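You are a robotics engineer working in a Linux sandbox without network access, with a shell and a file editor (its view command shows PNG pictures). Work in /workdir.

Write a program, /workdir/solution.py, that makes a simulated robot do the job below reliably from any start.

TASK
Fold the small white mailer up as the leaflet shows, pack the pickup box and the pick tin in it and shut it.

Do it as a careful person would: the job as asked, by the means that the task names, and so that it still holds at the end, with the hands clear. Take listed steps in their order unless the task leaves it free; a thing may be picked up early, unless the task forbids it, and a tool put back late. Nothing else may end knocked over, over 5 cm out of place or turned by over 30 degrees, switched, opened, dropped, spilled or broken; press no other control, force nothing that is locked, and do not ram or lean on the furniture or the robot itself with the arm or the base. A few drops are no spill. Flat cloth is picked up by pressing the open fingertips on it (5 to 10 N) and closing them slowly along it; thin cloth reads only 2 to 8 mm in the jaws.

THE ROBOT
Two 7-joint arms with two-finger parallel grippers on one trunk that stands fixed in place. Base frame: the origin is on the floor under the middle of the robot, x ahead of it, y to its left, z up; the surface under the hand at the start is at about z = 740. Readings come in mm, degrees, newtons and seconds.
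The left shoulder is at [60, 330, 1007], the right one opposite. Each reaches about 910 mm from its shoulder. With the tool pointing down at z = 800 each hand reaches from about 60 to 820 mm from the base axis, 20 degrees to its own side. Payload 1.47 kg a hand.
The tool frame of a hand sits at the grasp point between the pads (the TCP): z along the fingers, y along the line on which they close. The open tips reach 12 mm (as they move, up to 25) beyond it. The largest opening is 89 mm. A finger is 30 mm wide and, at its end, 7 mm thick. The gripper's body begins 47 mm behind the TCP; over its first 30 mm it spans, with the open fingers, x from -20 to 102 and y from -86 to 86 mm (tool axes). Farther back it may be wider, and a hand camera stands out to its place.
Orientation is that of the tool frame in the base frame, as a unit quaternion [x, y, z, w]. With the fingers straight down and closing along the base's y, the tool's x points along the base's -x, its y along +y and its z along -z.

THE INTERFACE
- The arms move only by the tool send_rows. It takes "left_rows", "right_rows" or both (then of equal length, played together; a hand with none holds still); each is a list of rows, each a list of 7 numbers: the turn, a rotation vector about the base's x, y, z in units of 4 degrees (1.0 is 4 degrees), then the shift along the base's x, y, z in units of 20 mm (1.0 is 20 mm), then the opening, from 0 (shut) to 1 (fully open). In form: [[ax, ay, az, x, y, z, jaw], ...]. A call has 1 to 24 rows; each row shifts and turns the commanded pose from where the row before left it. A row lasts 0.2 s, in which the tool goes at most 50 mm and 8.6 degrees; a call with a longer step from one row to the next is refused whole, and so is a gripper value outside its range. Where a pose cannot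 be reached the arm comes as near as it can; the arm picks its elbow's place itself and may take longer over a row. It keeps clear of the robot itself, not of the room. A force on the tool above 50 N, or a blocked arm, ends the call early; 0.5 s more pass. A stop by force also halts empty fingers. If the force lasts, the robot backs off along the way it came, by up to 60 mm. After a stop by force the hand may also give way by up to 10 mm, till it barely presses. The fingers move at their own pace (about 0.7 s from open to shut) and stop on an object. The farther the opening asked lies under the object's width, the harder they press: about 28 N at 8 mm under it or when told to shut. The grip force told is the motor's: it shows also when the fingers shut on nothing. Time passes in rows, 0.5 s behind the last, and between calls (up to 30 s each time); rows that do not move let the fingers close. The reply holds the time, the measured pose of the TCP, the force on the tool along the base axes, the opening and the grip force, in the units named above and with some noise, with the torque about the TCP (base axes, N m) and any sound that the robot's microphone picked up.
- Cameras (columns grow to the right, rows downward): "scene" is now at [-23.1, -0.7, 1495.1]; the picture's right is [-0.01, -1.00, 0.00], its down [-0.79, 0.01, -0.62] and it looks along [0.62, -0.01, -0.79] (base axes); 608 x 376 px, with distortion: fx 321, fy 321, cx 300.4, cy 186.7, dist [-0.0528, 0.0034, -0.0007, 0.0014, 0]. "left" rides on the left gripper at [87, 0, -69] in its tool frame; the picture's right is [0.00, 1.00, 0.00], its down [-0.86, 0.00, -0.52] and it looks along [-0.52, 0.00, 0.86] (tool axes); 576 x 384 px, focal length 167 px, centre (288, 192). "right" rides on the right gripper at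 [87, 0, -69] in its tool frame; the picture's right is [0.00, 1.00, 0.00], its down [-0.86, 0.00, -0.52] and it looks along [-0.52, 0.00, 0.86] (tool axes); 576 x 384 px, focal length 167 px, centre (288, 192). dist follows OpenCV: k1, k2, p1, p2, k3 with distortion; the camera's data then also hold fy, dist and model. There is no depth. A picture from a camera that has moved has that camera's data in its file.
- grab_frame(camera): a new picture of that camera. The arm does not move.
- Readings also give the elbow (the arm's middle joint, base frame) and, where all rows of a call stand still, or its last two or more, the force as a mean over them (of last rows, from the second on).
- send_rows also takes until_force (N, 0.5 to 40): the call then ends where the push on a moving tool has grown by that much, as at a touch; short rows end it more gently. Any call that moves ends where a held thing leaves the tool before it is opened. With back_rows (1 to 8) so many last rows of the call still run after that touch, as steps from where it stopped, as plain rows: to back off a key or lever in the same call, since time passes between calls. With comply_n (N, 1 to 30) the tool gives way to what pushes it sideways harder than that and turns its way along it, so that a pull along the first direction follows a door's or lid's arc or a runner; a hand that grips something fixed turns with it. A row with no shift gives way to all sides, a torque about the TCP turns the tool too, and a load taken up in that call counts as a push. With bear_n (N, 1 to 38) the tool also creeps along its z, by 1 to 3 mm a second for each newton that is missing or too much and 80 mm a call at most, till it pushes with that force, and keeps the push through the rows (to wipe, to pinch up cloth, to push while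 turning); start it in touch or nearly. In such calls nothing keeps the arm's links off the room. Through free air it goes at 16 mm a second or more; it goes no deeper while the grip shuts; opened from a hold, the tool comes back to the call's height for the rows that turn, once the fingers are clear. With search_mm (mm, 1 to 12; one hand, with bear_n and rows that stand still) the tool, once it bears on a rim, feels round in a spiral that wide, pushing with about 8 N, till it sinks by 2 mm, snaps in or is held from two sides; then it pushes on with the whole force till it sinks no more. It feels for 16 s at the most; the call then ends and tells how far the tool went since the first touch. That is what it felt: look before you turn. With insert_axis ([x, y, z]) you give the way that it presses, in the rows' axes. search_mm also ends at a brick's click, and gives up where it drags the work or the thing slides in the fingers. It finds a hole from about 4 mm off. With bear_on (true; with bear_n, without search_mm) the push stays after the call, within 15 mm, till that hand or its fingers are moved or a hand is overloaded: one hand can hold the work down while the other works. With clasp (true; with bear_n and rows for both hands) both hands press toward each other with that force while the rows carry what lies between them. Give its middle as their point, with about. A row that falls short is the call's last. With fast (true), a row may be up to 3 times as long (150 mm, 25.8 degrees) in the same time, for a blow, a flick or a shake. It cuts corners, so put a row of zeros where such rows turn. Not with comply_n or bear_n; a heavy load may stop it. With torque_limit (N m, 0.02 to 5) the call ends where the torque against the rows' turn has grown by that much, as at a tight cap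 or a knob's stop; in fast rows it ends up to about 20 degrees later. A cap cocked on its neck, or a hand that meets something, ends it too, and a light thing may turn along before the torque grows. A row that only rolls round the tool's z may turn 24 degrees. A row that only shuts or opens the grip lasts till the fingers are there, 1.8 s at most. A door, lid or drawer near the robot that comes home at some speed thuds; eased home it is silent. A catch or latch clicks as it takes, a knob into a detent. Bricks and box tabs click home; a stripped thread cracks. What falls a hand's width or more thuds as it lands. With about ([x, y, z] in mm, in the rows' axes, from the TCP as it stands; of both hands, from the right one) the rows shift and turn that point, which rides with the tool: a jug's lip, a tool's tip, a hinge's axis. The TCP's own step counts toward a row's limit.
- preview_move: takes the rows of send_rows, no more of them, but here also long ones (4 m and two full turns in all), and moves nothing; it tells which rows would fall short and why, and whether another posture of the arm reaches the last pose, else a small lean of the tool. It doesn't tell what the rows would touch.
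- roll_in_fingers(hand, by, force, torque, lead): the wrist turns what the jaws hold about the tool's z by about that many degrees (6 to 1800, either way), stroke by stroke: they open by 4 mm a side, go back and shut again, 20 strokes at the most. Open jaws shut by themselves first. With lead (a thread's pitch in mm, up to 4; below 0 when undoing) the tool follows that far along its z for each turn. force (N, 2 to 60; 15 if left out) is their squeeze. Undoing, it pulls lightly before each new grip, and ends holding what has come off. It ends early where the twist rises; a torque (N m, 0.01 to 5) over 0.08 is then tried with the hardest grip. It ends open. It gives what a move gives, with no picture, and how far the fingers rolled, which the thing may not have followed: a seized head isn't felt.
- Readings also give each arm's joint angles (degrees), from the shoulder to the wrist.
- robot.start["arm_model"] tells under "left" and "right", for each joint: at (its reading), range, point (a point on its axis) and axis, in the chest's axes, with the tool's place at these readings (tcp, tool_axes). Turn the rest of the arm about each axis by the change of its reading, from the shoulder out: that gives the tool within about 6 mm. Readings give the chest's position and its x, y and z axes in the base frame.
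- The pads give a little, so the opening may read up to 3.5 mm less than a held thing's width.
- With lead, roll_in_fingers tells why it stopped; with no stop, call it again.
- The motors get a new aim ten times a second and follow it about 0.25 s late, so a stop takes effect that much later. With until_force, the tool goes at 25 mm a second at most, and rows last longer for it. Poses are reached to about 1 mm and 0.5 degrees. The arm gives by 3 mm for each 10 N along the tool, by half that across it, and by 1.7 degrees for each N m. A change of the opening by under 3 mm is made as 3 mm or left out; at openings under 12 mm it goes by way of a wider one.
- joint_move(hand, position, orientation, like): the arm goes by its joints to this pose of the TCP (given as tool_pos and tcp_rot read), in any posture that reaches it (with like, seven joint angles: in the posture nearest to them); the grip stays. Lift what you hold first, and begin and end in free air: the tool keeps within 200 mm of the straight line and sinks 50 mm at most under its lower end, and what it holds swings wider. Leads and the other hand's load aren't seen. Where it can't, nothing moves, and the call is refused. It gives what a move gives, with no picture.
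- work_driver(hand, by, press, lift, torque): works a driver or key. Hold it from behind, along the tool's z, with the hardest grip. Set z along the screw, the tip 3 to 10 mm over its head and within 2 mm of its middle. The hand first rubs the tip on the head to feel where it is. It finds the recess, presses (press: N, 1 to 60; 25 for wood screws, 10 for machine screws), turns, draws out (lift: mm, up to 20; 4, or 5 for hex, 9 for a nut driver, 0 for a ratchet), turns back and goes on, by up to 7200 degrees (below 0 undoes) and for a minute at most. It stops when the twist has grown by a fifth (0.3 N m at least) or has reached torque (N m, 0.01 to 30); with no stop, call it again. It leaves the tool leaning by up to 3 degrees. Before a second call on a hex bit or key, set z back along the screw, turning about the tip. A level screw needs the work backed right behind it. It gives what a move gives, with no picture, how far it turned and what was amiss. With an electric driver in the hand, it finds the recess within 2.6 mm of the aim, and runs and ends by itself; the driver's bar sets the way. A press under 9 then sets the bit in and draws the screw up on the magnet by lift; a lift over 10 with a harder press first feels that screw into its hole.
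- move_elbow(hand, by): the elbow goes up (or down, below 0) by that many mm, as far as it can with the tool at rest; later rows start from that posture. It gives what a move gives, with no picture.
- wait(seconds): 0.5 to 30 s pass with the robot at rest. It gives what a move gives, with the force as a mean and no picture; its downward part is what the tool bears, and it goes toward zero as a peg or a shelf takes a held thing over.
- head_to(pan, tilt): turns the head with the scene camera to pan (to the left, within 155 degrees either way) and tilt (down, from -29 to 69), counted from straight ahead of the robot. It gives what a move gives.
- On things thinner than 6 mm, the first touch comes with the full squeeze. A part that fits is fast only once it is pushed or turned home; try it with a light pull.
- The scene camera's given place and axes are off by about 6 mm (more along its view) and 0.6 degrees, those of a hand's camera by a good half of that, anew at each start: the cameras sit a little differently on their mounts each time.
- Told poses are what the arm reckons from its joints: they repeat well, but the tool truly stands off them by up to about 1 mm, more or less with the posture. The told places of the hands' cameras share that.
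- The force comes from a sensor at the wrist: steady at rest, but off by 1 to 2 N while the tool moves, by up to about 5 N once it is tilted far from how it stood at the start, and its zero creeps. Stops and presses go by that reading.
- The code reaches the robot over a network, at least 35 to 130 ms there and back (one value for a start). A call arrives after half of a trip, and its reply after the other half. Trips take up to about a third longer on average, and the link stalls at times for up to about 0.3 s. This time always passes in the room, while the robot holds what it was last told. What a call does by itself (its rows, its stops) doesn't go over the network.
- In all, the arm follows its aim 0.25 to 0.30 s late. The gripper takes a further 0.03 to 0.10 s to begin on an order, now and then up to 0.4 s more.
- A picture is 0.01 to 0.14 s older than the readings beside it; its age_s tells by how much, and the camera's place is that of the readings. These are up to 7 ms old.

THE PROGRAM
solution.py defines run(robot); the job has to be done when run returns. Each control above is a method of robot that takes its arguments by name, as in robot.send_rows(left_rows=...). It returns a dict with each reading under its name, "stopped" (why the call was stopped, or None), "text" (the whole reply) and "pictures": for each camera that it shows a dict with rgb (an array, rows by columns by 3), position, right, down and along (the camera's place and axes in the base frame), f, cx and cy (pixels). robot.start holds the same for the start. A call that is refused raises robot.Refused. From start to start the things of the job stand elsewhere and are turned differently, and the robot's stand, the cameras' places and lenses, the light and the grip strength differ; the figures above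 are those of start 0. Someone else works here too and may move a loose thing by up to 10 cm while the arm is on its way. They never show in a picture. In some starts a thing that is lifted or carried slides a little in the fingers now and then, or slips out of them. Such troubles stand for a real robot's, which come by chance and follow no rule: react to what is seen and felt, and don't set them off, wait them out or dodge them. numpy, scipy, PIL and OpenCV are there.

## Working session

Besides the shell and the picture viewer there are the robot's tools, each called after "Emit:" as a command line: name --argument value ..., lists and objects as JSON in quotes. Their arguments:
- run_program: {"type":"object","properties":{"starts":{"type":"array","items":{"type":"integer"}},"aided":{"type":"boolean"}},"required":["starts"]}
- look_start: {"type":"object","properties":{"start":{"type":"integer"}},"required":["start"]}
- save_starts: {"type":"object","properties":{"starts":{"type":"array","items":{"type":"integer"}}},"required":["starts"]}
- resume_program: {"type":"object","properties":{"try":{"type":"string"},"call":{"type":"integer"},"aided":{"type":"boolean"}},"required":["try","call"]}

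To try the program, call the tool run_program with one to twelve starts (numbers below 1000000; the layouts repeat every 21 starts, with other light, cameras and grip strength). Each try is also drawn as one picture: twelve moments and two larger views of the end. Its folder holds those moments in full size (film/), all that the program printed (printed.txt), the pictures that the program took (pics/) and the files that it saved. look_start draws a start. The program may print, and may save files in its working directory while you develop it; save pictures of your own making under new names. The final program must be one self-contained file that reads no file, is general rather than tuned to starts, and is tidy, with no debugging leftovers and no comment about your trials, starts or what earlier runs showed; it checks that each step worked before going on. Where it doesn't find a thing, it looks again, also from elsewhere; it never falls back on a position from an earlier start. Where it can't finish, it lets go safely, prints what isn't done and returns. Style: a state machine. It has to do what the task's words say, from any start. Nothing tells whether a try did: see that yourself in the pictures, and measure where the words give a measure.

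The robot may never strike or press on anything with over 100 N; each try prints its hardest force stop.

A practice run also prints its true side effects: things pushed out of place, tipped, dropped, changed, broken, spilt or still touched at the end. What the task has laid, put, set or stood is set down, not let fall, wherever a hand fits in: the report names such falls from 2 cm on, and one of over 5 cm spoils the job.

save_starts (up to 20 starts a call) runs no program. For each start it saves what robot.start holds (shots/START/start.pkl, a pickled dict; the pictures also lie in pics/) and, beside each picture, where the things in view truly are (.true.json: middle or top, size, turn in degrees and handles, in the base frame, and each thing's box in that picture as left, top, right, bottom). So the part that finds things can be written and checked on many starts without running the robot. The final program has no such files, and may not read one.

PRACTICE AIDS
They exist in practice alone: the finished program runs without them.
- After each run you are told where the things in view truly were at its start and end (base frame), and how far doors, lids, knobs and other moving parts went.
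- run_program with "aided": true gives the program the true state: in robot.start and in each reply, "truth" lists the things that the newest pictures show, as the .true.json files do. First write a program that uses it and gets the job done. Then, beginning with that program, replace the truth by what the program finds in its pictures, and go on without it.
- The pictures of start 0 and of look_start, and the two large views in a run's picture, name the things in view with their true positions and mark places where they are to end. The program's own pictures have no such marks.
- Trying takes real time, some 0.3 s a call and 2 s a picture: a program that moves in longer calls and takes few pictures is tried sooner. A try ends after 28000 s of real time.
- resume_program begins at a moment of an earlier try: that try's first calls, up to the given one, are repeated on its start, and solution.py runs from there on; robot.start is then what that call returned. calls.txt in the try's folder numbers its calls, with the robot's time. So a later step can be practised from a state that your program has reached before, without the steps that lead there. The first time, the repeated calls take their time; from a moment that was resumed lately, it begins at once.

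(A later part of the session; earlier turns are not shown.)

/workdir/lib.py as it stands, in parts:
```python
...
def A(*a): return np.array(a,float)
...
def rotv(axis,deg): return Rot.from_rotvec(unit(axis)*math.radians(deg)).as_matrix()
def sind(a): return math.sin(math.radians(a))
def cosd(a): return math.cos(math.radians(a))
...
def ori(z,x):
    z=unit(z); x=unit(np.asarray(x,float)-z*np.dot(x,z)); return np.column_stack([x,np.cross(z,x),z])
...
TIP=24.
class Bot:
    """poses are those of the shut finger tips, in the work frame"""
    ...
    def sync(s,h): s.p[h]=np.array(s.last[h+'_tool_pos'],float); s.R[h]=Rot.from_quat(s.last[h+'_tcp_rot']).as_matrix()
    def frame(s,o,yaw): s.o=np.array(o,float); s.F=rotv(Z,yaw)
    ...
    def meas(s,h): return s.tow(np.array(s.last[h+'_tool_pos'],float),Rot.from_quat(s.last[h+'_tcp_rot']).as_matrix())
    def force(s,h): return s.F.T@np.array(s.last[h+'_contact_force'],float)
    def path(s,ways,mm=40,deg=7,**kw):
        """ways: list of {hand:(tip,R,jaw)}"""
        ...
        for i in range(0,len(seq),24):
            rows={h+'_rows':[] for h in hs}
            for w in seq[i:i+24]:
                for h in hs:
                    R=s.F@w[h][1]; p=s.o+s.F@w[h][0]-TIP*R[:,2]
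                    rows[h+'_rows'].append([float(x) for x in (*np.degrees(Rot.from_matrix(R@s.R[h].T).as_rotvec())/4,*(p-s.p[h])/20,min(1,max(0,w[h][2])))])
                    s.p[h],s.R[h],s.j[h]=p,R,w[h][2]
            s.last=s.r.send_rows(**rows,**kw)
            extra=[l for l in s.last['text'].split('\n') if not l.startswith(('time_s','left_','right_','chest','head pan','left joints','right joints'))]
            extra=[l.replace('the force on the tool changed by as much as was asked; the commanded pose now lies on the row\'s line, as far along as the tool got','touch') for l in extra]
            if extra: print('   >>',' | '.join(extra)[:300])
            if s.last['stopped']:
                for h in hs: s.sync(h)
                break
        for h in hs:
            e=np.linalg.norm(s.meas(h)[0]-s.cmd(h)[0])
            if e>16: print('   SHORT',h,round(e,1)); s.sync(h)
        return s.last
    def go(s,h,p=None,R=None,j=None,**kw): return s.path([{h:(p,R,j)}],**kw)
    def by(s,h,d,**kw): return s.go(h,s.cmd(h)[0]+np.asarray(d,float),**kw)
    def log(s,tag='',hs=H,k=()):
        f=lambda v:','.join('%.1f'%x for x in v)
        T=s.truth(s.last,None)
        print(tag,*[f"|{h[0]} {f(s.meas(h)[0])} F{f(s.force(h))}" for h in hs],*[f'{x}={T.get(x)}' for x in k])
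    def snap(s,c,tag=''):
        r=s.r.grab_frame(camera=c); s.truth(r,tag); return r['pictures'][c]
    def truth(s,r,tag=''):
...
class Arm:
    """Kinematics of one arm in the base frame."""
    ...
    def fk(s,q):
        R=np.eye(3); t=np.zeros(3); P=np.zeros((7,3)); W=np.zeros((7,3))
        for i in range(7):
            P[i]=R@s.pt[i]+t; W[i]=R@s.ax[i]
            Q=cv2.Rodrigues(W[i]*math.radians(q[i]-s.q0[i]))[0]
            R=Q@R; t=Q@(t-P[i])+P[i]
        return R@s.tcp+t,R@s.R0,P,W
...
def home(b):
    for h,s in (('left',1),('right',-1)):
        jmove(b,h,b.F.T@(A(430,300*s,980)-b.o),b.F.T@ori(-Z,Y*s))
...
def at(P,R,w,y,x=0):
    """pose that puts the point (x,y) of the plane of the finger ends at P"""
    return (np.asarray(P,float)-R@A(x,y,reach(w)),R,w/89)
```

Emit:
resume_program --try "005_start20" --call 13 --aided true

```text
start 20: the program ran to its end; ended at 63 s after 29 calls; force stops 0; side effects: pk box is still touched; picture: runs/009_start20/film.png
truly, at the start (base frame, mm): small white mailer middle [563.0, 43.0, 741.0], turned -90.0 degrees; pickup box middle [575.0, 418.0, 749.0], turned -91.0 degrees; small white mailer inside top [567.0, 43.0, 743.0], turned -90.0 degrees; pick tin middle [580.0, -210.0, 748.0], turned 0.0 degrees; small white mailer right front ear middle [481.0, -66.0, 741.0], turned to -0.0 degrees (shut 90.0, open 0.0); small white mailer right wall top middle [563.0, -108.0, 741.0], turned to 0.0 degrees (shut 90.0, open 0.0); small white mailer right outer wall middle [563.0, -75.0, 741.0], turned to -0.0 degrees (shut 90.0, open 0.0); small white mailer right inner wall middle [563.0, -140.0, 741.0], turned to 0.0 degrees (shut 90.0, open 0.0); small white mailer front wall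 middle [479.0, 43.0, 741.0], turned to 0.0 degrees (shut 90.0, open 0.0); small white mailer right back ear middle [645.0, -66.0, 741.0], turned to 0.0 degrees (shut 90.0, open 0.0); small white mailer left front ear middle [480.0, 151.0, 741.0], turned to -0.0 degrees (shut 90.0, open 0.0); small white mailer back wall middle [646.0, 43.0, 741.0], turned to -0.0 degrees (shut 90.0, open 0.0); small white mailer left inner wall middle [562.0, 226.0, 741.0], turned to 0.0 degrees (shut 90.0, open 0.0); small white mailer left wall top middle [562.0, 194.0, 741.0], turned to 0.0 degrees (shut 90.0, open 0.0); small white mailer left outer wall middle [562.0, 161.0, 741.0], turned to -0.0 degrees (shut 90.0, open 0.0); small white mailer right lid wing middle [729.0, -55.0, 741.0], turned to 0.0 degrees (shut 90.0, open 0.0)
truly, at the end (base frame, mm): small white mailer middle [575.0, 41.0, 741.0], turned -85.0 degrees; pickup box middle [575.0, 418.0, 749.0], turned -91.0 degrees; pick tin middle [580.0, -210.0, 748.0], turned 0.0 degrees; small white mailer front wall middle [492.0, 35.0, 742.0], turned to 1.0 degrees (shut 90.0, open 0.0); small white mailer left outer wall middle [566.0, 159.0, 742.0], turned to 0.0 degrees (shut 90.0, open 0.0); small white mailer back wall middle [659.0, 48.0, 741.0], turned to 0.0 degrees (shut 90.0, open 0.0); small white mailer left back ear middle [648.0, 156.0, 742.0], turned to 0.0 degrees (shut 90.0, open 0.0); small white mailer left wall top middle [563.0, 192.0, 742.0], turned to -0.0 degrees (shut 90.0, open 0.0); small white mailer left front ear middle [485.0, 143.0, 742.0], turned to 0.0 degrees (shut 90.0, open 0.0); small white mailer right front ear middle [502.0, -74.0, 742.0], turned to 0.0 degrees (shut 90.0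, open 0.0); small white mailer left inner wall middle [560.0, 224.0, 742.0], turned to -0.0 degrees (shut 90.0, open 0.0); small white mailer left lid wing middle [733.0, 153.0, 742.0], turned to 0.0 degrees (shut 90.0, open 0.0); small white mailer lid middle [740.0, 55.0, 742.0], turned to -0.0 degrees (shut 90.0, open 0.0); small white mailer right outer wall middle [585.0, -76.0, 742.0], turned to 0.0 degrees (shut 90.0, open 0.0); small white mailer right back ear middle [666.0, -60.0, 742.0], turned to 0.0 degrees (shut 90.0, open 0.0); small white mailer right wall top middle [588.0, -109.0, 742.0], turned to -0.0 degrees (shut 90.0, open 0.0)
truly, parts that move: small white mailer right front ear turns from 90 (shut) to 0 (open) degrees: -0 at the start, -0 to -0 on the way, 0 at the end; small white mailer right wall top turns from 90 (shut) to 0 (open) degrees: 0 at the start, 0 to 0 on the way, -0 at the end; small white mailer right outer wall turns from 90 (shut) to 0 (open) degrees: -0 at the start, -0 to 0.1 on the way, 0 at the end; small white mailer right inner wall turns from 90 (shut) to 0 (open) degrees: 0 at the start, 0 to 0 on the way, 0 at the end; small white mailer front wall turns from 90 (shut) to 0 (open) degrees: 0 at the start, 0 to 8.3 on the way, 1 at the end; small white mailer right back ear turns from 90 (shut) to 0 (open) degrees: 0 at the start, 0 to 0 on the way, 0 at the end; small white mailer left front ear turns from 90 (shut) to 0 (open) degrees: -0 at the start, -0 to -0 on the way, 0 at the end; small white mailer back wall turns from 90 (shut) to 0 (open) degrees: -0 at the start, -0 to -0 on the way, 0 at the end
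pad |r -75.0,-24.6,-6.8 F0.3,-0.4,1.7 fw=0.1
 push |r -68.6,-24.7,-7.8 F-6.6,-1.7,3.8 fw=0.0 M=567,42,741/1/0
 arc2 |r -67.8,-25.1,-7.6 F-6.0,-1.4,1.1 fw=0.0
 arc4 |r -67.7,-25.5,-6.9 F-4.5,-0.7,-0.4 fw=0.6
 arc6 |r -67.6,-25.4,-4.5 F-4.5,-1.1,-0.8 fw=2.5
 arc9 |r -67.1,-25.4,-2.3 F-5.4,-1.7,-1.1 fw=4.9
 arc14 |r -61.9,-24.7,5.9 F0.0,0.0,0.0 fw=0.4
 off |r -74.7,-24.7,6.0 F0.2,-0.1,0.2 fw=0.4
corner |r -125.8,-30.3,-0.3 F1.3,-0.1,3.0 fw=0.4
 push |r -121.5,-29.8,-0.4 F-10.7,-3.2,9.0 fw=0.3 M=569,41,741/1/0
 arc2 |r -121.2,-29.8,-0.4 F-9.5,-1.6,5.5 fw=0.3
 arc4 |r -120.2,-30.8,-0.2 F-6.3,-0.9,1.3 fw=0.3
 arc6 |r -119.7,-31.1,1.1 F-5.2,-0.4,-0.6 fw=1.4
 arc9 |r -119.3,-31.7,3.3 F-5.1,-1.4,-1.0 fw=3.7
 arc14 |r -118.5,-31.7,8.1 F-4.9,-1.3,-2.0 fw=8.3
 arc20 |r -111.5,-30.6,18.8 F0.1,0.1,-0.1 fw=0.0
 off |r -123.6,-29.9,19.0 F0.3,0.0,0.2 fw=0.0
side |r -123.2,-25.0,0.1 F-1.7,-1.2,4.9 fw=0.0
 push |r -116.5,-24.9,0.0 F-12.2,-2.4,9.0 fw=0.0 M=574,41,741/4/0
 arc2 |r -116.5,-24.9,0.0 F-10.9,-2.3,5.5 fw=0.0
 arc4 |r -115.7,-25.3,-0.1 F-8.1,-1.6,1.8 fw=0.0
 arc6 |r -114.4,-26.1,1.0 F-6.4,-1.8,-0.5 fw=0.8
 off |r -123.9,-24.0,3.6 F0.3,0.0,-0.2 fw=1.0
```

```bash
cd /workdir; cat > e1.py <<'E'
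def run(robot):
    b=Bot(robot); b.frame((563,43,740),0); R=['right']; K=('fw',)
    b.path([{'left':((10,40,25),),'right':((-125,-30,25),)},{'left':((0,0,25),rotv(X,-28)@ori(-Z,Y))},{'left':((0,0,-6),),'mm':8}]); b.log()
    b.snap('right',None)
    R0=ori(-Z,(0,-1,0)); s=np.sign(R0[0,1]); push=11
    def pose(u,z,a): return at((u,-22,z),rotv(Y,-a)@R0,0,7*s,0)
    b.go('right',*pose(-117,4,0)); b.go('right',*pose(-117,-.3,0),mm=3); b.log('down',R,K)
    b.go('right',*pose(-112.4+push,-.3,0),mm=3); b.log(' push',R,K+('M',))
    for t in (3,6,9,12,16,20,25,30,36,42):
        b.go('right',*pose(-54-(58.4-push)*cosd(t),(58.4-push)*sind(t)-.3+min(t,6)*.5,t*1.3),mm=3); b.log(f' arc{t}',R,K)
        if t>=9 and b.truth(b.last,None)['fw']<t*.2: break
    b.snap('right')
    b.by('right',(-25,0,0),mm=5); b.log(' off',R,K)
    b.last=robot.wait(seconds=5); b.log('wait',R,K)
E
cat lib.py e1.py > solution.py
```

```text
(no output)
```

Emit:
resume_program --try "005_start20" --call 13 --aided true

```text
start 20: the program ran to its end; ended at 45 s after 11 calls; force stops 0; side effects: pk box is still touched; picture: runs/010_start20/film.png
truly, at the start (base frame, mm): small white mailer middle [563.0, 43.0, 741.0], turned -90.0 degrees; pickup box middle [575.0, 418.0, 749.0], turned -91.0 degrees; small white mailer inside top [567.0, 43.0, 743.0], turned -90.0 degrees; pick tin middle [580.0, -210.0, 748.0], turned 0.0 degrees; small white mailer right front ear middle [481.0, -66.0, 741.0], turned to -0.0 degrees (shut 90.0, open 0.0); small white mailer right wall top middle [563.0, -108.0, 741.0], turned to 0.0 degrees (shut 90.0, open 0.0); small white mailer right outer wall middle [563.0, -75.0, 741.0], turned to -0.0 degrees (shut 90.0, open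 0.0); small white mailer right inner wall middle [563.0, -140.0, 741.0], turned to 0.0 degrees (shut 90.0, open 0.0); small white mailer front wall middle [479.0, 43.0, 741.0], turned to 0.0 degrees (shut 90.0, open 0.0); small white mailer right back ear middle [645.0, -66.0, 741.0], turned to 0.0 degrees (shut 90.0, open 0.0); small white mailer left front ear middle [480.0, 151.0, 741.0], turned to -0.0 degrees (shut 90.0, open 0.0); small white mailer back wall middle [646.0, 43.0, 741.0], turned to -0.0 degrees (shut 90.0, open 0.0); small white mailer left inner wall middle [562.0, 226.0, 741.0], turned to 0.0 degrees (shut 90.0, open 0.0); small white mailer left wall top middle [562.0, 194.0, 741.0], turned to 0.0 degrees (shut 90.0, open 0.0); small white mailer left outer wall middle [562.0, 161.0, 741.0], turned to -0.0 degrees (shut 90.0, open 0.0); small white mailer right lid wing middle [729.0, -55.0, 741.0], turned to 0.0 degrees (shut 90.0, open 0.0)
truly, at the end (base frame, mm): small white mailer middle [570.0, 41.0, 741.0], turned -89.0 degrees; pickup box middle [575.0, 418.0, 749.0], turned -91.0 degrees; small white mailer inside top [574.0, 41.0, 743.0], turned -89.0 degrees; small white mailer front wall middle [487.0, 41.0, 742.0], turned to 0.3 degrees (shut 90.0, open 0.0); small white mailer back wall middle [654.0, 42.0, 741.0], turned to 0.0 degrees (shut 90.0, open 0.0); small white mailer left outer wall middle [569.0, 159.0, 742.0], turned to 0.0 degrees (shut 90.0, open 0.0); small white mailer right front ear middle [489.0, -68.0, 742.0], turned to 0.0 degrees (shut 90.0, open 0.0); small white mailer left front ear middle [487.0, 149.0, 742.0], turned to 0.0 degrees (shut 90.0, open 0.0); small white mailer left back ear middle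 [651.0, 151.0, 742.0], turned to 0.0 degrees (shut 90.0, open 0.0); small white mailer right outer wall middle [571.0, -77.0, 742.0], turned to 0.1 degrees (shut 90.0, open 0.0); small white mailer left wall top middle [569.0, 192.0, 742.0], turned to -0.0 degrees (shut 90.0, open 0.0); small white mailer right back ear middle [653.0, -66.0, 742.0], turned to 0.0 degrees (shut 90.0, open 0.0); small white mailer right wall top middle [572.0, -109.0, 742.0], turned to 0.0 degrees (shut 90.0, open 0.0); small white mailer lid middle [736.0, 43.0, 742.0], turned to -0.0 degrees (shut 90.0, open 0.0); small white mailer left inner wall middle [568.0, 225.0, 742.0], turned to -0.0 degrees (shut 90.0, open 0.0); small white mailer left lid wing middle [735.0, 142.0, 742.0], turned to -0.0 degrees (shut 90.0, open 0.0)
truly, parts that move: small white mailer right front ear turns from 90 (shut) to 0 (open) degrees: -0 at the start, -0 to -0 on the way, 0 at the end; small white mailer right wall top turns from 90 (shut) to 0 (open) degrees: 0 at the start, 0 to 0 on the way, 0 at the end; small white mailer right outer wall turns from 90 (shut) to 0 (open) degrees: -0 at the start, -0 to 0.1 on the way, 0.1 at the end; small white mailer right inner wall turns from 90 (shut) to 0 (open) degrees: 0 at the start, 0 to 0 on the way, 0 at the end; small white mailer front wall turns from 90 (shut) to 0 (open) degrees: 0 at the start, 0 to 5.7 on the way, 0.3 at the end; small white mailer right back ear turns from 90 (shut) to 0 (open) degrees: 0 at the start, 0 to 0 on the way, 0 at the end; small white mailer left front ear turns from 90 (shut) to 0 (open) degrees: -0 at the start, -0 to -0 on the way, 0 at the end; small white mailer back wall turns from 90 (shut) to 0 (open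) degrees: -0 at the start, -0 to -0 on the way, 0 at the end
 |l 1.8,-0.6,9.6 F-10.4,4.8,28.3 |r -126.0,-30.1,25.1 F0.2,0.0,0.1
down |r -124.3,-21.4,0.0 F0.2,0.0,0.1 fw=0.0
 push |r -113.0,-21.7,-0.2 F-6.7,-1.0,2.7 fw=0.0 M=570,42,741/0/0
 arc3 |r -112.5,-22.0,1.3 F-5.6,-0.2,-0.8 fw=1.8
 arc6 |r -112.2,-22.1,4.9 F-4.4,0.7,-1.7 fw=5.7
 arc9 |r -107.9,-21.4,9.0 F0.1,-0.2,-0.2 fw=0.3
   T  M=570,41,741/1/0
 off |r -132.7,-22.7,9.5 F0.4,0.0,-0.2 fw=0.3
wait |r -133.1,-22.4,9.2 F0.2,0.0,-0.2 fw=0.3
```

```bash
cd /workdir; python3 - <<'E'
s=open('lib.py').read()
s=s.replace("            extra=[l for l in s.last","            s.record()\n            extra=[l for l in s.last")
s=s.replace("    def go(s,h,","""    def record(s):
        import pickle
        with open('rec.pkl','ab') as f: pickle.dump((dict(s.p),dict(s.R),{k:v for k,v in s.last.items() if k not in('pictures','text')}),f)
    def go(s,h,""")
open('lib.py','w').write(s)
E
cat > e1.py <<'E'
def run(robot):
    b=Bot(robot); b.frame((563,43,740),0); R=['right']; K=('row','rwt','riw')
    b.path([{'left':((10,40,25),),'right':((-125,-30,25),)},{'left':((0,-20,25),),'right':((0,-220,25),)},{'left':((-3,-20,1),),'mm':8}]); b.log()
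    b.snap('right',None)
    R0=ori(-Z,(0,-1,0)); push=4
    def pose(v,z,a): return at((0,v,z),rotv(X,a)@R0,0,0,-15)
    b.go('right',*pose(-215,4,0)); b.go('right',*pose(-215,0,0),mm=3); b.log('down',R,K)
    b.go('right',*pose(-209.4+push,0,0),mm=3); b.log(' push',R,K+('M',))
    def ends():
        T=b.truth(b.last,None); a,c,d=T['row'],T['rwt'],T['riw']
        return A(-88.2-59*cosd(a)-6.9*cosd(a+c)-55.3*cosd(a+c+d),59*sind(a)+6.9*sind(a+c)+55.3*sind(a+c+d)),a+c+d
    for i in range(16):
        e,t=ends()
        dz=3 if i<3 else 7
        if i>3 and t<3: break
        d=A(sind(t),cosd(t))*dz+A(cosd(t),-sind(t))*2
        b.go('right',*pose(e[0]+d[0]+.5,e[1]+d[1]+.5,min(t*1.1,60)),mm=3); b.log(f' arc',R,K)
    b.snap('right')
    b.by('right',(0,-45,0),mm=5); b.log(' off',R,K)
    b.last=robot.wait(seconds=5); b.log('wait',R,K)
E
cat lib.py e1.py > solution.py
```

```text
(no output)
```

Emit:
resume_program --try "005_start20" --call 13 --aided true

```text
start 20: the program ran to its end; ended at 48 s after 12 calls; force stops 1, the hardest at 54 N; side effects: pk box is still touched; pk picks is still touched; picture: runs/011_start20/film.png
truly, at the start (base frame, mm): small white mailer middle [563.0, 43.0, 741.0], turned -90.0 degrees; pickup box middle [575.0, 418.0, 749.0], turned -91.0 degrees; small white mailer inside top [567.0, 43.0, 743.0], turned -90.0 degrees; pick tin middle [580.0, -210.0, 748.0], turned 0.0 degrees; small white mailer right front ear middle [481.0, -66.0, 741.0], turned to -0.0 degrees (shut 90.0, open 0.0); small white mailer right wall top middle [563.0, -108.0, 741.0], turned to 0.0 degrees (shut 90.0, open 0.0); small white mailer right outer wall middle [563.0, -75.0, 741.0], turned to -0.0 degrees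 (shut 90.0, open 0.0); small white mailer right inner wall middle [563.0, -140.0, 741.0], turned to 0.0 degrees (shut 90.0, open 0.0); small white mailer front wall middle [479.0, 43.0, 741.0], turned to 0.0 degrees (shut 90.0, open 0.0); small white mailer right back ear middle [645.0, -66.0, 741.0], turned to 0.0 degrees (shut 90.0, open 0.0); small white mailer left front ear middle [480.0, 151.0, 741.0], turned to -0.0 degrees (shut 90.0, open 0.0); small white mailer back wall middle [646.0, 43.0, 741.0], turned to -0.0 degrees (shut 90.0, open 0.0); small white mailer left inner wall middle [562.0, 226.0, 741.0], turned to 0.0 degrees (shut 90.0, open 0.0); small white mailer left wall top middle [562.0, 194.0, 741.0], turned to 0.0 degrees (shut 90.0, open 0.0); small white mailer left outer wall middle [562.0, 161.0, 741.0], turned to -0.0 degrees (shut 90.0, open 0.0); small white mailer right lid wing middle [729.0, -55.0, 741.0], turned to 0.0 degrees (shut 90.0, open 0.0)
truly, at the end (base frame, mm): small white mailer middle [564.0, 42.0, 741.0], turned -90.0 degrees; pickup box middle [575.0, 418.0, 749.0], turned -91.0 degrees; small white mailer inside top [568.0, 42.0, 743.0], turned -90.0 degrees; pick tin middle [584.0, -249.0, 748.0], turned 0.0 degrees; small white mailer front wall middle [481.0, 42.0, 742.0], turned to 0.0 degrees (shut 90.0, open 0.0); small white mailer right inner wall middle [565.0, -141.0, 742.0], turned to -0.0 degrees (shut 90.0, open 0.0); small white mailer back wall middle [648.0, 42.0, 741.0], turned to 0.0 degrees (shut 90.0, open 0.0); small white mailer right outer wall middle [564.0, -76.0, 741.0], turned to 0.0 degrees (shut 90.0, open 0.0); small white mailer right wall top middle [564.0, -109.0, 741.0], turned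 to 0.0 degrees (shut 90.0, open 0.0); small white mailer left outer wall middle [564.0, 160.0, 742.0], turned to 0.0 degrees (shut 90.0, open 0.0); small white mailer right front ear middle [482.0, -67.0, 742.0], turned to 0.0 degrees (shut 90.0, open 0.0); small white mailer right back ear middle [646.0, -66.0, 742.0], turned to 0.0 degrees (shut 90.0, open 0.0); small white mailer left front ear middle [482.0, 151.0, 742.0], turned to 0.0 degrees (shut 90.0, open 0.0); small white mailer left back ear middle [646.0, 151.0, 742.0], turned to 0.0 degrees (shut 90.0, open 0.0); small white mailer left wall top middle [564.0, 193.0, 742.0], turned to -0.0 degrees (shut 90.0, open 0.0); small white mailer lid middle [729.0, 43.0, 741.0], turned to -0.0 degrees (shut 90.0, open 0.0)
truly, parts that move: small white mailer right front ear turns from 90 (shut) to 0 (open) degrees: -0 at the start, -0 to -0 on the way, 0 at the end; small white mailer right wall top turns from 90 (shut) to 0 (open) degrees: 0 at the start, 0 to 0 on the way, 0 at the end; small white mailer right outer wall turns from 90 (shut) to 0 (open) degrees: -0 at the start, -0 to -0 on the way, 0 at the end; small white mailer right inner wall turns from 90 (shut) to 0 (open) degrees: 0 at the start, 0 to 0 on the way, -0 at the end; small white mailer front wall turns from 90 (shut) to 0 (open) degrees: 0 at the start, 0 to 0 on the way, 0 at the end; small white mailer right back ear turns from 90 (shut) to 0 (open) degrees: 0 at the start, 0 to 0 on the way, 0 at the end; small white mailer left front ear turns from 90 (shut) to 0 (open) degrees: -0 at the start, -0 to -0 on the way, 0 at the end; small white mailer back wall turns from 90 (shut) to 0 (open) degrees: -0 at the start, -0 to -0 on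 the way, 0 at the end
 |l -1.7,-20.1,8.9 F-2.7,1.9,13.0 |r -1.1,-220.1,25.2 F-0.1,-0.1,-0.1
   SHORT right 16.1
down |r 3.9,-227.7,15.5 F-4.2,1.6,22.6 row=0.0 rwt=0.0 riw=0.0
   >> stops so far: 1, the hardest at 54 N | stopped in row 6 (right hand): the force on the tool passed its limit at 54 N (the readings are from after the stop); the commanded pose is now the measured one
 push |r 5.1,-227.1,15.3 F-1.3,0.5,4.3 row=0.0 rwt=0.0 riw=0.0 M=564,42,741/0/0
   >> stops so far: 1, the hardest at 54 N
 arc |r 5.4,-226.9,15.3 F-4.1,-6.6,23.9 row=0.0 rwt=0.0 riw=0.0
   >> stops so far: 1, the hardest at 54 N
 arc |r 5.4,-226.8,15.3 F-3.9,-6.7,23.5 row=0.0 rwt=0.0 riw=0.0
   >> stops so far: 1, the hardest at 54 N
 arc |r 5.4,-226.8,15.3 F-3.7,-6.8,23.5 row=0.0 rwt=0.0 riw=0.0
   >> stops so far: 1, the hardest at 54 N
 arc |r 5.0,-225.8,15.5 F-0.5,-5.0,16.0 row=0.0 rwt=0.0 riw=0.0
   T  M=564,42,741/0/0
   >> stops so far: 1, the hardest at 54 N
 off |r 4.7,-262.8,15.5 F0.9,4.4,14.1 row=0.0 rwt=0.0 riw=-0.0
wait |r 4.7,-262.8,15.5 F1.0,4.3,13.9 row=0.0 rwt=0.0 riw=-0.0
```

```bash
cd /workdir; python3 - <<'E'
s=open('lib.py').read()
s=s.replace("'chest','head pan',","'chest','stops so far','head pan',")
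s=s.replace("                for h in hs: s.sync(h)\n","                for h in hs: s.sync(h)\n                if 'until_force' not in kw: s.log('FORCE'); raise SystemExit\n")
open('lib.py','w').write(s)
E
cat > e1.py <<'E'
def run(robot):
    b=Bot(robot); b.frame((563,43,740),0); R=['left']; K=('low','lwt','liw')
    b.path([{'left':((10,40,25),),'right':((-125,-30,25),)},{'left':((0,220,25),ori(-Z,Y)),'right':((0,-30,25),rotv(X,25)@ori(-Z,-Y))},{'right':((0,20,25),)},{'right':((-3,20,1),),'mm':8}]); b.log()
    b.snap('left',None)
    R0=ori(-Z,(0,1,0)); push=4
    def pose(v,z,a): return at((0,-v,z),rotv(X,-a)@R0,0,0,-15)
    b.go('left',*pose(-215,4,0)); b.go('left',*pose(-215,0,0),mm=3); b.log('down',R,K)
    b.go('left',*pose(-209.4+push,0,0),mm=3); b.log(' push',R,K+('M',))
    def ends():
        T=b.truth(b.last,None); a,c,d=T['low'],T['lwt'],T['liw']
        return A(-88.2-59*cosd(a)-6.9*cosd(a+c)-55.3*cosd(a+c+d),59*sind(a)+6.9*sind(a+c)+55.3*sind(a+c+d)),a+c+d
    for i in range(16):
        e,t=ends()
        dz=3 if i<3 else 7
        if i>3 and t<3: break
        d=A(sind(t),cosd(t))*dz+A(cosd(t),-sind(t))*3
        b.go('left',*pose(e[0]+d[0]+1,e[1]+d[1]+.5,min(t*1.1,50)),mm=3); b.log(f' arc',R,K)
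    b.snap('left')
    b.by('left',(0,45,0),mm=5); b.log(' off',R,K)
    b.last=robot.wait(seconds=5); b.log('wait',R,K)
E
cat lib.py e1.py > solution.py
```

```text
(no output)
```

Emit:
resume_program --try "005_start20" --call 13 --aided true

```text
start 20: the program ran to its end; ended at 60 s after 24 calls; force stops 0; side effects: pk box is still touched; picture: runs/012_start20/film.png
truly, at the start (base frame, mm): small white mailer middle [563.0, 43.0, 741.0], turned -90.0 degrees; pickup box middle [575.0, 418.0, 749.0], turned -91.0 degrees; small white mailer inside top [567.0, 43.0, 743.0], turned -90.0 degrees; pick tin middle [580.0, -210.0, 748.0], turned 0.0 degrees; small white mailer right front ear middle [481.0, -66.0, 741.0], turned to -0.0 degrees (shut 90.0, open 0.0); small white mailer right wall top middle [563.0, -108.0, 741.0], turned to 0.0 degrees (shut 90.0, open 0.0); small white mailer right outer wall middle [563.0, -75.0, 741.0], turned to -0.0 degrees (shut 90.0, open 0.0); small white mailer right inner wall middle [563.0, -140.0, 741.0], turned to 0.0 degrees (shut 90.0, open 0.0); small white mailer front wall middle [479.0, 43.0, 741.0], turned to 0.0 degrees (shut 90.0, open 0.0); small white mailer right back ear middle [645.0, -66.0, 741.0], turned to 0.0 degrees (shut 90.0, open 0.0); small white mailer left front ear middle [480.0, 151.0, 741.0], turned to -0.0 degrees (shut 90.0, open 0.0); small white mailer back wall middle [646.0, 43.0, 741.0], turned to -0.0 degrees (shut 90.0, open 0.0); small white mailer left inner wall middle [562.0, 226.0, 741.0], turned to 0.0 degrees (shut 90.0, open 0.0); small white mailer left wall top middle [562.0, 194.0, 741.0], turned to 0.0 degrees (shut 90.0, open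 0.0); small white mailer left outer wall middle [562.0, 161.0, 741.0], turned to -0.0 degrees (shut 90.0, open 0.0); small white mailer right lid wing middle [729.0, -55.0, 741.0], turned to 0.0 degrees (shut 90.0, open 0.0)
truly, at the end (base frame, mm): small white mailer middle [564.0, 42.0, 741.0], turned -90.0 degrees; pickup box middle [575.0, 418.0, 749.0], turned -91.0 degrees; small white mailer inside top [568.0, 42.0, 743.0], turned -90.0 degrees; pick tin middle [580.0, -210.0, 748.0], turned 0.0 degrees; small white mailer left inner wall middle [564.0, 219.0, 761.0], turned to 26.5 degrees (shut 90.0, open 0.0); small white mailer front wall middle [481.0, 42.0, 742.0], turned to 0.0 degrees (shut 90.0, open 0.0); small white mailer back wall middle [647.0, 42.0, 741.0], turned to 0.0 degrees (shut 90.0, open 0.0); small white mailer left wall top middle [564.0, 193.0, 743.0], turned to 9.4 degrees (shut 90.0, open 0.0); small white mailer left outer wall middle [564.0, 160.0, 742.0], turned to 0.8 degrees (shut 90.0, open 0.0); small white mailer left front ear middle [482.0, 151.0, 742.0], turned to 0.0 degrees (shut 90.0, open 0.0); small white mailer left back ear middle [646.0, 151.0, 742.0], turned to 0.0 degrees (shut 90.0, open 0.0); small white mailer right outer wall middle [564.0, -76.0, 741.0], turned to 0.0 degrees (shut 90.0, open 0.0); small white mailer right front ear middle [482.0, -67.0, 742.0], turned to 0.0 degrees (shut 90.0, open 0.0); small white mailer right back ear middle [646.0, -66.0, 742.0], turned to 0.0 degrees (shut 90.0, open 0.0); small white mailer right wall top middle [564.0, -109.0, 741.0], turned to 0.0 degrees (shut 90.0, open 0.0); small white mailer lid middle [729.0, 42.0, 742.0], turned to -0.0 degrees (shut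 90.0, open 0.0)
truly, parts that move: small white mailer right front ear turns from 90 (shut) to 0 (open) degrees: -0 at the start, -0 to -0 on the way, 0 at the end; small white mailer right wall top turns from 90 (shut) to 0 (open) degrees: 0 at the start, 0 to 0 on the way, 0 at the end; small white mailer right outer wall turns from 90 (shut) to 0 (open) degrees: -0 at the start, -0 to -0 on the way, 0 at the end; small white mailer right inner wall turns from 90 (shut) to 0 (open) degrees: 0 at the start, 0 to 0 on the way, 0 at the end; small white mailer front wall turns from 90 (shut) to 0 (open) degrees: 0 at the start, 0 to 0 on the way, 0 at the end; small white mailer right back ear turns from 90 (shut) to 0 (open) degrees: 0 at the start, 0 to 0 on the way, 0 at the end; small white mailer left front ear turns from 90 (shut) to 0 (open) degrees: -0 at the start, -0 to -0 on the way, 0 at the end; small white mailer back wall turns from 90 (shut) to 0 (open) degrees: -0 at the start, -0 to -0 on the way, 0 at the end
 |l -0.4,219.7,24.7 F0.0,-0.1,0.2 |r -1.5,20.7,8.6 F-0.8,-1.8,10.8
down |l -1.1,229.6,0.2 F-0.5,0.0,0.8 low=0.0 lwt=-0.0 liw=-0.0
 push |l -0.3,225.7,0.1 F-1.6,6.8,2.8 low=0.0 lwt=-0.0 liw=-0.0 M=563,43,741/0/0
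 arc |l -0.3,225.7,3.1 F-0.1,6.6,0.0 low=1.2 lwt=-0.0 liw=-0.0
 arc |l -0.2,225.6,4.8 F0.0,6.7,0.1 low=1.9 lwt=0.3 liw=0.1
 arc |l -0.4,225.3,6.5 F0.0,6.3,0.4 low=2.4 lwt=0.9 liw=0.6
 arc |l -0.3,224.7,12.3 F-0.5,6.4,0.5 low=2.9 lwt=3.5 liw=3.1
 arc |l 0.0,223.1,16.3 F-0.5,6.4,1.0 low=3.0 lwt=6.0 liw=5.7
 arc |l 0.0,220.8,20.7 F-0.4,6.0,1.3 low=2.5 lwt=9.5 liw=9.2
 arc |l 0.0,217.9,24.4 F-1.1,6.6,1.4 low=1.9 lwt=12.8 liw=12.6
 arc |l 0.3,214.2,28.1 F-1.4,5.8,1.9 low=1.8 lwt=15.9 liw=15.0
 arc |l 0.4,209.1,31.1 F-1.6,5.1,2.2 low=-0.0 lwt=22.1 liw=17.4
 arc |l 0.8,204.6,33.5 F-1.4,6.4,4.2 low=-0.0 lwt=23.0 liw=21.4
 arc |l 0.7,199.9,36.1 F-0.9,5.5,4.1 low=-0.0 lwt=23.4 liw=26.1
 arc |l 0.9,195.7,38.8 F-1.6,5.7,5.0 low=-0.0 lwt=23.5 liw=30.9
 arc |l 0.8,192.1,41.2 F-2.2,6.2,7.0 low=-0.1 lwt=23.4 liw=35.5
 arc |l 0.8,188.0,43.7 F-1.9,5.6,7.5 low=-0.1 lwt=21.8 liw=41.8
 arc |l 0.9,183.3,45.3 F-3.1,5.0,8.8 low=-0.1 lwt=19.3 liw=49.7
 arc |l 0.9,178.1,47.2 F-2.6,3.7,8.8 low=-0.1 lwt=17.5 liw=57.5
   T  M=564,42,741/0/0 liw=57.6 lwt=17.4
 off |l -0.7,219.8,42.4 F-0.5,-0.3,0.3 low=0.8 lwt=9.4 liw=26.5
wait |l -0.5,219.8,42.6 F-0.6,-0.4,0.4 low=0.8 lwt=9.4 liw=26.5
```

```bash
cd /workdir; tail -2 runs/012_start20/calls.txt; cat > e1.py <<'E'
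def run(robot):
    b=Bot(robot); b.frame((564,42,740),0); R=['left']; K=('low','lwt','liw')
    R0=ori(-Z,(0,1,0))
    def pose(v,z,a=20): return at((0,v,z),rotv(X,-a)@R0,0,0,-15)
    b.go('left',*pose(215,42)); b.go('left',*pose(212,22))
    for seq in (((160,22),(150,22)),((140,22),(130,22)),((120,22),(110,20)),((100,18),(90,18))):
        for v,z in seq: b.go('left',*pose(v,z),mm=6); b.log(f'push{v}',R,K)
        b.go('left',*pose(v+60,z),mm=8); b.log(' off',R,K)
    b.snap('left')
    b.last=robot.wait(seconds=20); b.log('wait',R,K)
E
cat lib.py e1.py > solution.py
```

```text
36 54.5 s send_rows
37 60.2 s wait
```

Emit:
resume_program --try "012_start20" --call 36 --aided true

```text
start 20: the program ran to its end; ended at 103 s after 16 calls; force stops 0; side effects: pk box is still touched; picture: runs/013_start20/film.png
truly, at the start (base frame, mm): small white mailer middle [563.0, 43.0, 741.0], turned -90.0 degrees; pickup box middle [575.0, 418.0, 749.0], turned -91.0 degrees; small white mailer inside top [567.0, 43.0, 743.0], turned -90.0 degrees; pick tin middle [580.0, -210.0, 748.0], turned 0.0 degrees; small white mailer right front ear middle [481.0, -66.0, 741.0], turned to -0.0 degrees (shut 90.0, open 0.0); small white mailer right wall top middle [563.0, -108.0, 741.0], turned to 0.0 degrees (shut 90.0, open 0.0); small white mailer right outer wall middle [563.0, -75.0, 741.0], turned to -0.0 degrees (shut 90.0, open 0.0); small white mailer right inner wall middle [563.0, -140.0, 741.0], turned to 0.0 degrees (shut 90.0, open 0.0); small white mailer front wall middle [479.0, 43.0, 741.0], turned to 0.0 degrees (shut 90.0, open 0.0); small white mailer right back ear middle [645.0, -66.0, 741.0], turned to 0.0 degrees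 (shut 90.0, open 0.0); small white mailer left front ear middle [480.0, 151.0, 741.0], turned to -0.0 degrees (shut 90.0, open 0.0); small white mailer back wall middle [646.0, 43.0, 741.0], turned to -0.0 degrees (shut 90.0, open 0.0); small white mailer left inner wall middle [562.0, 226.0, 741.0], turned to 0.0 degrees (shut 90.0, open 0.0); small white mailer left wall top middle [562.0, 194.0, 741.0], turned to 0.0 degrees (shut 90.0, open 0.0); small white mailer left outer wall middle [562.0, 161.0, 741.0], turned to -0.0 degrees (shut 90.0, open 0.0); small white mailer right lid wing middle [729.0, -55.0, 741.0], turned to 0.0 degrees (shut 90.0, open 0.0)
truly, at the end (base frame, mm): small white mailer middle [564.0, 42.0, 741.0], turned -90.0 degrees; pickup box middle [575.0, 418.0, 749.0], turned -91.0 degrees; small white mailer inside top [568.0, 42.0, 743.0], turned -90.0 degrees; pick tin middle [580.0, -210.0, 748.0], turned 0.0 degrees; small white mailer left inner wall middle [564.0, 186.0, 777.0], turned to 28.1 degrees (shut 90.0, open 0.0); small white mailer left wall top middle [564.0, 191.0, 745.0], turned to 72.2 degrees (shut 90.0, open 0.0); small white mailer left outer wall middle [564.0, 160.0, 741.0], turned to 0.0 degrees (shut 90.0, open 0.0); small white mailer front wall middle [481.0, 42.0, 742.0], turned to 0.0 degrees (shut 90.0, open 0.0); small white mailer back wall middle [648.0, 42.0, 741.0], turned to 0.0 degrees (shut 90.0, open 0.0); small white mailer left back ear middle [646.0, 151.0, 742.0], turned to 0.0 degrees (shut 90.0, open 0.0); small white mailer left front ear middle [482.0, 151.0, 742.0], turned to 0.0 degrees (shut 90.0, open 0.0); small white mailer right outer wall middle [564.0, -76.0, 741.0], turned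 to 0.0 degrees (shut 90.0, open 0.0); small white mailer right front ear middle [482.0, -66.0, 742.0], turned to 0.0 degrees (shut 90.0, open 0.0); small white mailer right back ear middle [646.0, -67.0, 742.0], turned to 0.0 degrees (shut 90.0, open 0.0); small white mailer right wall top middle [564.0, -109.0, 742.0], turned to -0.0 degrees (shut 90.0, open 0.0); small white mailer lid middle [729.0, 42.0, 741.0], turned to -0.0 degrees (shut 90.0, open 0.0)
truly, parts that move: small white mailer right front ear turns from 90 (shut) to 0 (open) degrees: -0 at the start, -0 to -0 on the way, 0 at the end; small white mailer right wall top turns from 90 (shut) to 0 (open) degrees: 0 at the start, 0 to 0 on the way, -0 at the end; small white mailer right outer wall turns from 90 (shut) to 0 (open) degrees: -0 at the start, -0 to -0 on the way, 0 at the end; small white mailer right inner wall turns from 90 (shut) to 0 (open) degrees: 0 at the start, 0 to 0 on the way, 0 at the end; small white mailer front wall turns from 90 (shut) to 0 (open) degrees: 0 at the start, 0 to 0 on the way, 0 at the end; small white mailer right back ear turns from 90 (shut) to 0 (open) degrees: 0 at the start, 0 to 0 on the way, 0 at the end; small white mailer left front ear turns from 90 (shut) to 0 (open) degrees: -0 at the start, -0 to -0 on the way, 0 at the end; small white mailer back wall turns from 90 (shut) to 0 (open) degrees: -0 at the start, -0 to -0 on the way, 0 at the end
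push160 |l -0.1,173.7,16.8 F-0.6,1.0,0.4 low=6.5 lwt=17.6 liw=45.8
push150 |l 0.5,169.4,18.1 F-0.9,7.1,1.6 low=7.9 lwt=22.8 liw=51.4
 off |l 0.0,224.0,17.6 F-0.3,-0.1,0.1 low=0.9 lwt=10.0 liw=26.8
push140 |l 0.7,157.2,17.4 F-0.5,4.6,1.7 low=5.0 lwt=70.0 liw=53.7
push130 |l 0.1,145.6,17.6 F-0.3,2.2,1.3 low=1.2 lwt=92.0 liw=50.9
 off |l -0.6,204.1,17.4 F-0.3,-0.2,0.2 low=0.4 lwt=44.6 liw=27.9
push120 |l -0.3,134.2,17.1 F0.0,1.4,1.3 low=0.1 lwt=105.6 liw=48.3
push110 |l 0.4,125.6,16.3 F-0.5,2.1,2.3 low=-0.0 lwt=113.5 liw=46.7
 off |l 0.4,184.9,15.3 F-0.1,-0.2,0.3 low=0.0 lwt=57.4 liw=28.0
push100 |l 1.1,114.9,13.9 F0.3,1.5,2.9 low=-0.0 lwt=134.1 liw=41.7
push90 |l -0.2,105.1,13.7 F-0.5,0.8,1.7 low=-0.0 lwt=135.4 liw=43.0
 off |l -0.4,165.4,12.8 F-0.1,-0.3,0.3 low=0.0 lwt=72.4 liw=28.1
   T  M=564,42,741/0/0 liw=28.1 lwt=72.3
wait |l -0.3,165.1,13.0 F-0.1,-0.3,0.2 low=0.0 lwt=72.2 liw=28.1
```

```bash
cd /workdir
cat > fitc.py <<'E'
exec(open('lib.py').read())
import pickle,glob
from scipy.optimize import nnls
d=pickle.load(open('shots/20/start.pkl','rb')); arms={h:Arm(d,h) for h in H}
Am=[];bm=[];info=[]
for f in sorted(glob.glob('runs/*/rec.pkl'))+sorted(glob.glob('runs/*/*/rec.pkl')):
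    fh=open(f,'rb'); seen=set()
    while True:
        try: p,R,r=pickle.load(fh)
        except EOFError: break
        if r['stopped'] or '011' in f: continue
        for h in H:
            F=np.array(r[h+'_contact_force']); M=np.array(r[h+'_moment']); e=np.array(r[h+'_tool_pos'])-np.round(p[h])
            key=(h,tuple(np.round(p[h])))
            if np.linalg.norm(F)<3 or key in seen or np.linalg.norm(e)>25: continue
            seen.add(key)
            t,Q,P,W=arms[h].fk(r[h+'_joint angles']); Jv=np.cross(W,t-P).T/1000; tau=Jv.T@F+W@M
            Am.append(Jv*tau*1000); bm.append(e); info.append((h,F))
c,_=nnls(np.vstack(Am),np.concatenate(bm)); print('1/c',1/np.maximum(c,1e-6))
for a,e,i in list(zip(Am,bm,info))[::2]: print(i[0],i[1],e,a@c)
E
python3 fitc.py
```

```text
1/c [    410.2     604.8    1898.1 1000000.      445.5 1000000.        0. ]
right [-0.8 -1.8 10.8] [1.3 0.5 7.3] [ 1.6 -0.1  5. ]
left [-0.1  6.6  0. ] [-0.3  5.5 -0.9] [ 0.4  5.3 -0.4]
left [0.  6.3 0.4] [-0.4  5.2 -0.5] [ 0.5  5.1 -0.2]
left [-0.5  6.4  1. ] [ 0.   4.4 -1.1] [0.9 5.  0.1]
left [-1.1  6.6  1.4] [-0.1  5.2  0.5] [0.4 5.3 0.2]
left [-1.6  5.1  2.2] [0.4 4.1 1.6] [0.3 4.  0.5]
left [-0.9  5.5  4.1] [0.5 5.  2.9] [0.9 4.3 1.4]
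left [-2.2  6.2  7. ] [0.7 5.5 2.6] [1.6 4.7 2.3]
left [-3.1  5.   8.8] [0.9 3.8 3.6] [0.9 3.7 2.6]
right [-0.2 -2.4 10.8] [-0.2  0.   0.3] [ 2.5 -0.8  5.1]
left [-0.5  4.6  1.7] [0.5 3.4 1. ] [1.2 3.5 0.5]
left [0.3 1.5 2.9] [0.9 1.1 1.5] [0.7 1.2 1.3]
```

```bash
cd /workdir; cat >> lib.py <<'E'
STIFF=A(430,520,800,800,400,400,400)
def comp(b,h):
    if not hasattr(b,'arms'): b.arms={k:Arm(b.r.start,k) for k in H}
    t,Q,P,W=b.arms[h].fk(b.last[h+'_joint angles']); J=b.F.T@np.cross(W,t+TIP*Q[:,2]-P).T/1000
    return (J/STIFF)@J.T*1000
def press(b,h,F,n=2,tol=1.5):
    for i in range(n):
        d=np.asarray(F,float)-b.force(h)
        if np.linalg.norm(d)<tol: break
        b.by(h,-comp(b,h)@d,mm=5)
def frame_true(b):
    b.truth(b.last,None); m=b.T['small white mailer']; b.frame((m['centre'][0],m['centre'][1],740),m['yaw']+90)
E
cat > e1.py <<'E'
def run(robot):
    b=Bot(robot); frame_true(b); R=['right']; K=('fw',)
    RL=rotv(X,-28)@ori(-Z,Y); R0=ori(-Z,-Y); s=np.sign(R0[0,1])
    def pose(u,z,a,v=-28): return at((u,v,z),rotv(Y,-a)@R0,0,7*s,0)
    home(b)
    b.path([{'left':((20,150,150),RL,0),'right':((-125,-60,150),R0,0)},{'left':((20,-16,25),),'right':pose(-118,25,0)},{'left':((20,-16,6),),'right':pose(-118,0,0),'mm':6}]); b.log()
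    b.snap('right',None)
    press(b,'left',(3,0,28)); b.log('hold',k=('M',))
    b.go('right',*pose(-110,0,0),mm=4)
    press(b,'right',(-13,0,0),n=3); b.log('push',k=('M',))
    p0=b.meas('right')[0]+A(7,0,0); C=comp(b,'right')
    for t,N in ((3,13),(6,13),(10,13),(15,13),(20,12),(26,11),(33,9),(40,8),(50,6),(60,5)):
        M=min(t,15)*.02; Fz=M/.0584/cosd(t)-N*math.tan(math.radians(t))
        d=C@A(-N,0,-Fz)
        g=pose(p0[0]+58.4*(1-cosd(t))-d[0],p0[2]+58.4*sind(t)-d[2],min(t,35))
        b.go('right',*g,mm=3); b.log(f' arc{t}',R,K)
        if t>=10 and b.truth(b.last,None)['fw']<t*.2: return
    b.by('right',(-30,0,0),mm=6); b.log(' off',R,K+('M',)); 
    b.path([{'left':(b.meas('left')[0]+A(0,0,15),)},{'left':((40,35,20),)}]); frame_true(b)
    b.go('left',(38,35,6),mm=6); press(b,'left',(0,0,15))
    def arc(t,r=45): return pose(-54-r*cosd(t)-1.5*sind(t),1.5+r*sind(t)-1.5*cosd(t),max(0,min(45,(90-t))),-45)
    b.path([{'right':pose(-135,25,35,-45)},{'right':pose(-118,14,45,-45)}])
    t0=20
    for top in (90,130,160,178):
        b.path([{'right':arc(t)} for t in np.arange(t0,top+.1,(top-t0)/12)],mm=8); b.log(f'at{top}',R,K)
        t0=top*.4
        b.path([{'right':arc(t)} for t in np.arange(top,t0-.1,-(top-t0)/8)],mm=12); b.log(f' rest',R,K+('M',))
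    b.snap('right')
E
cat lib.py e1.py > solution.py
```

```text
(no output)
```

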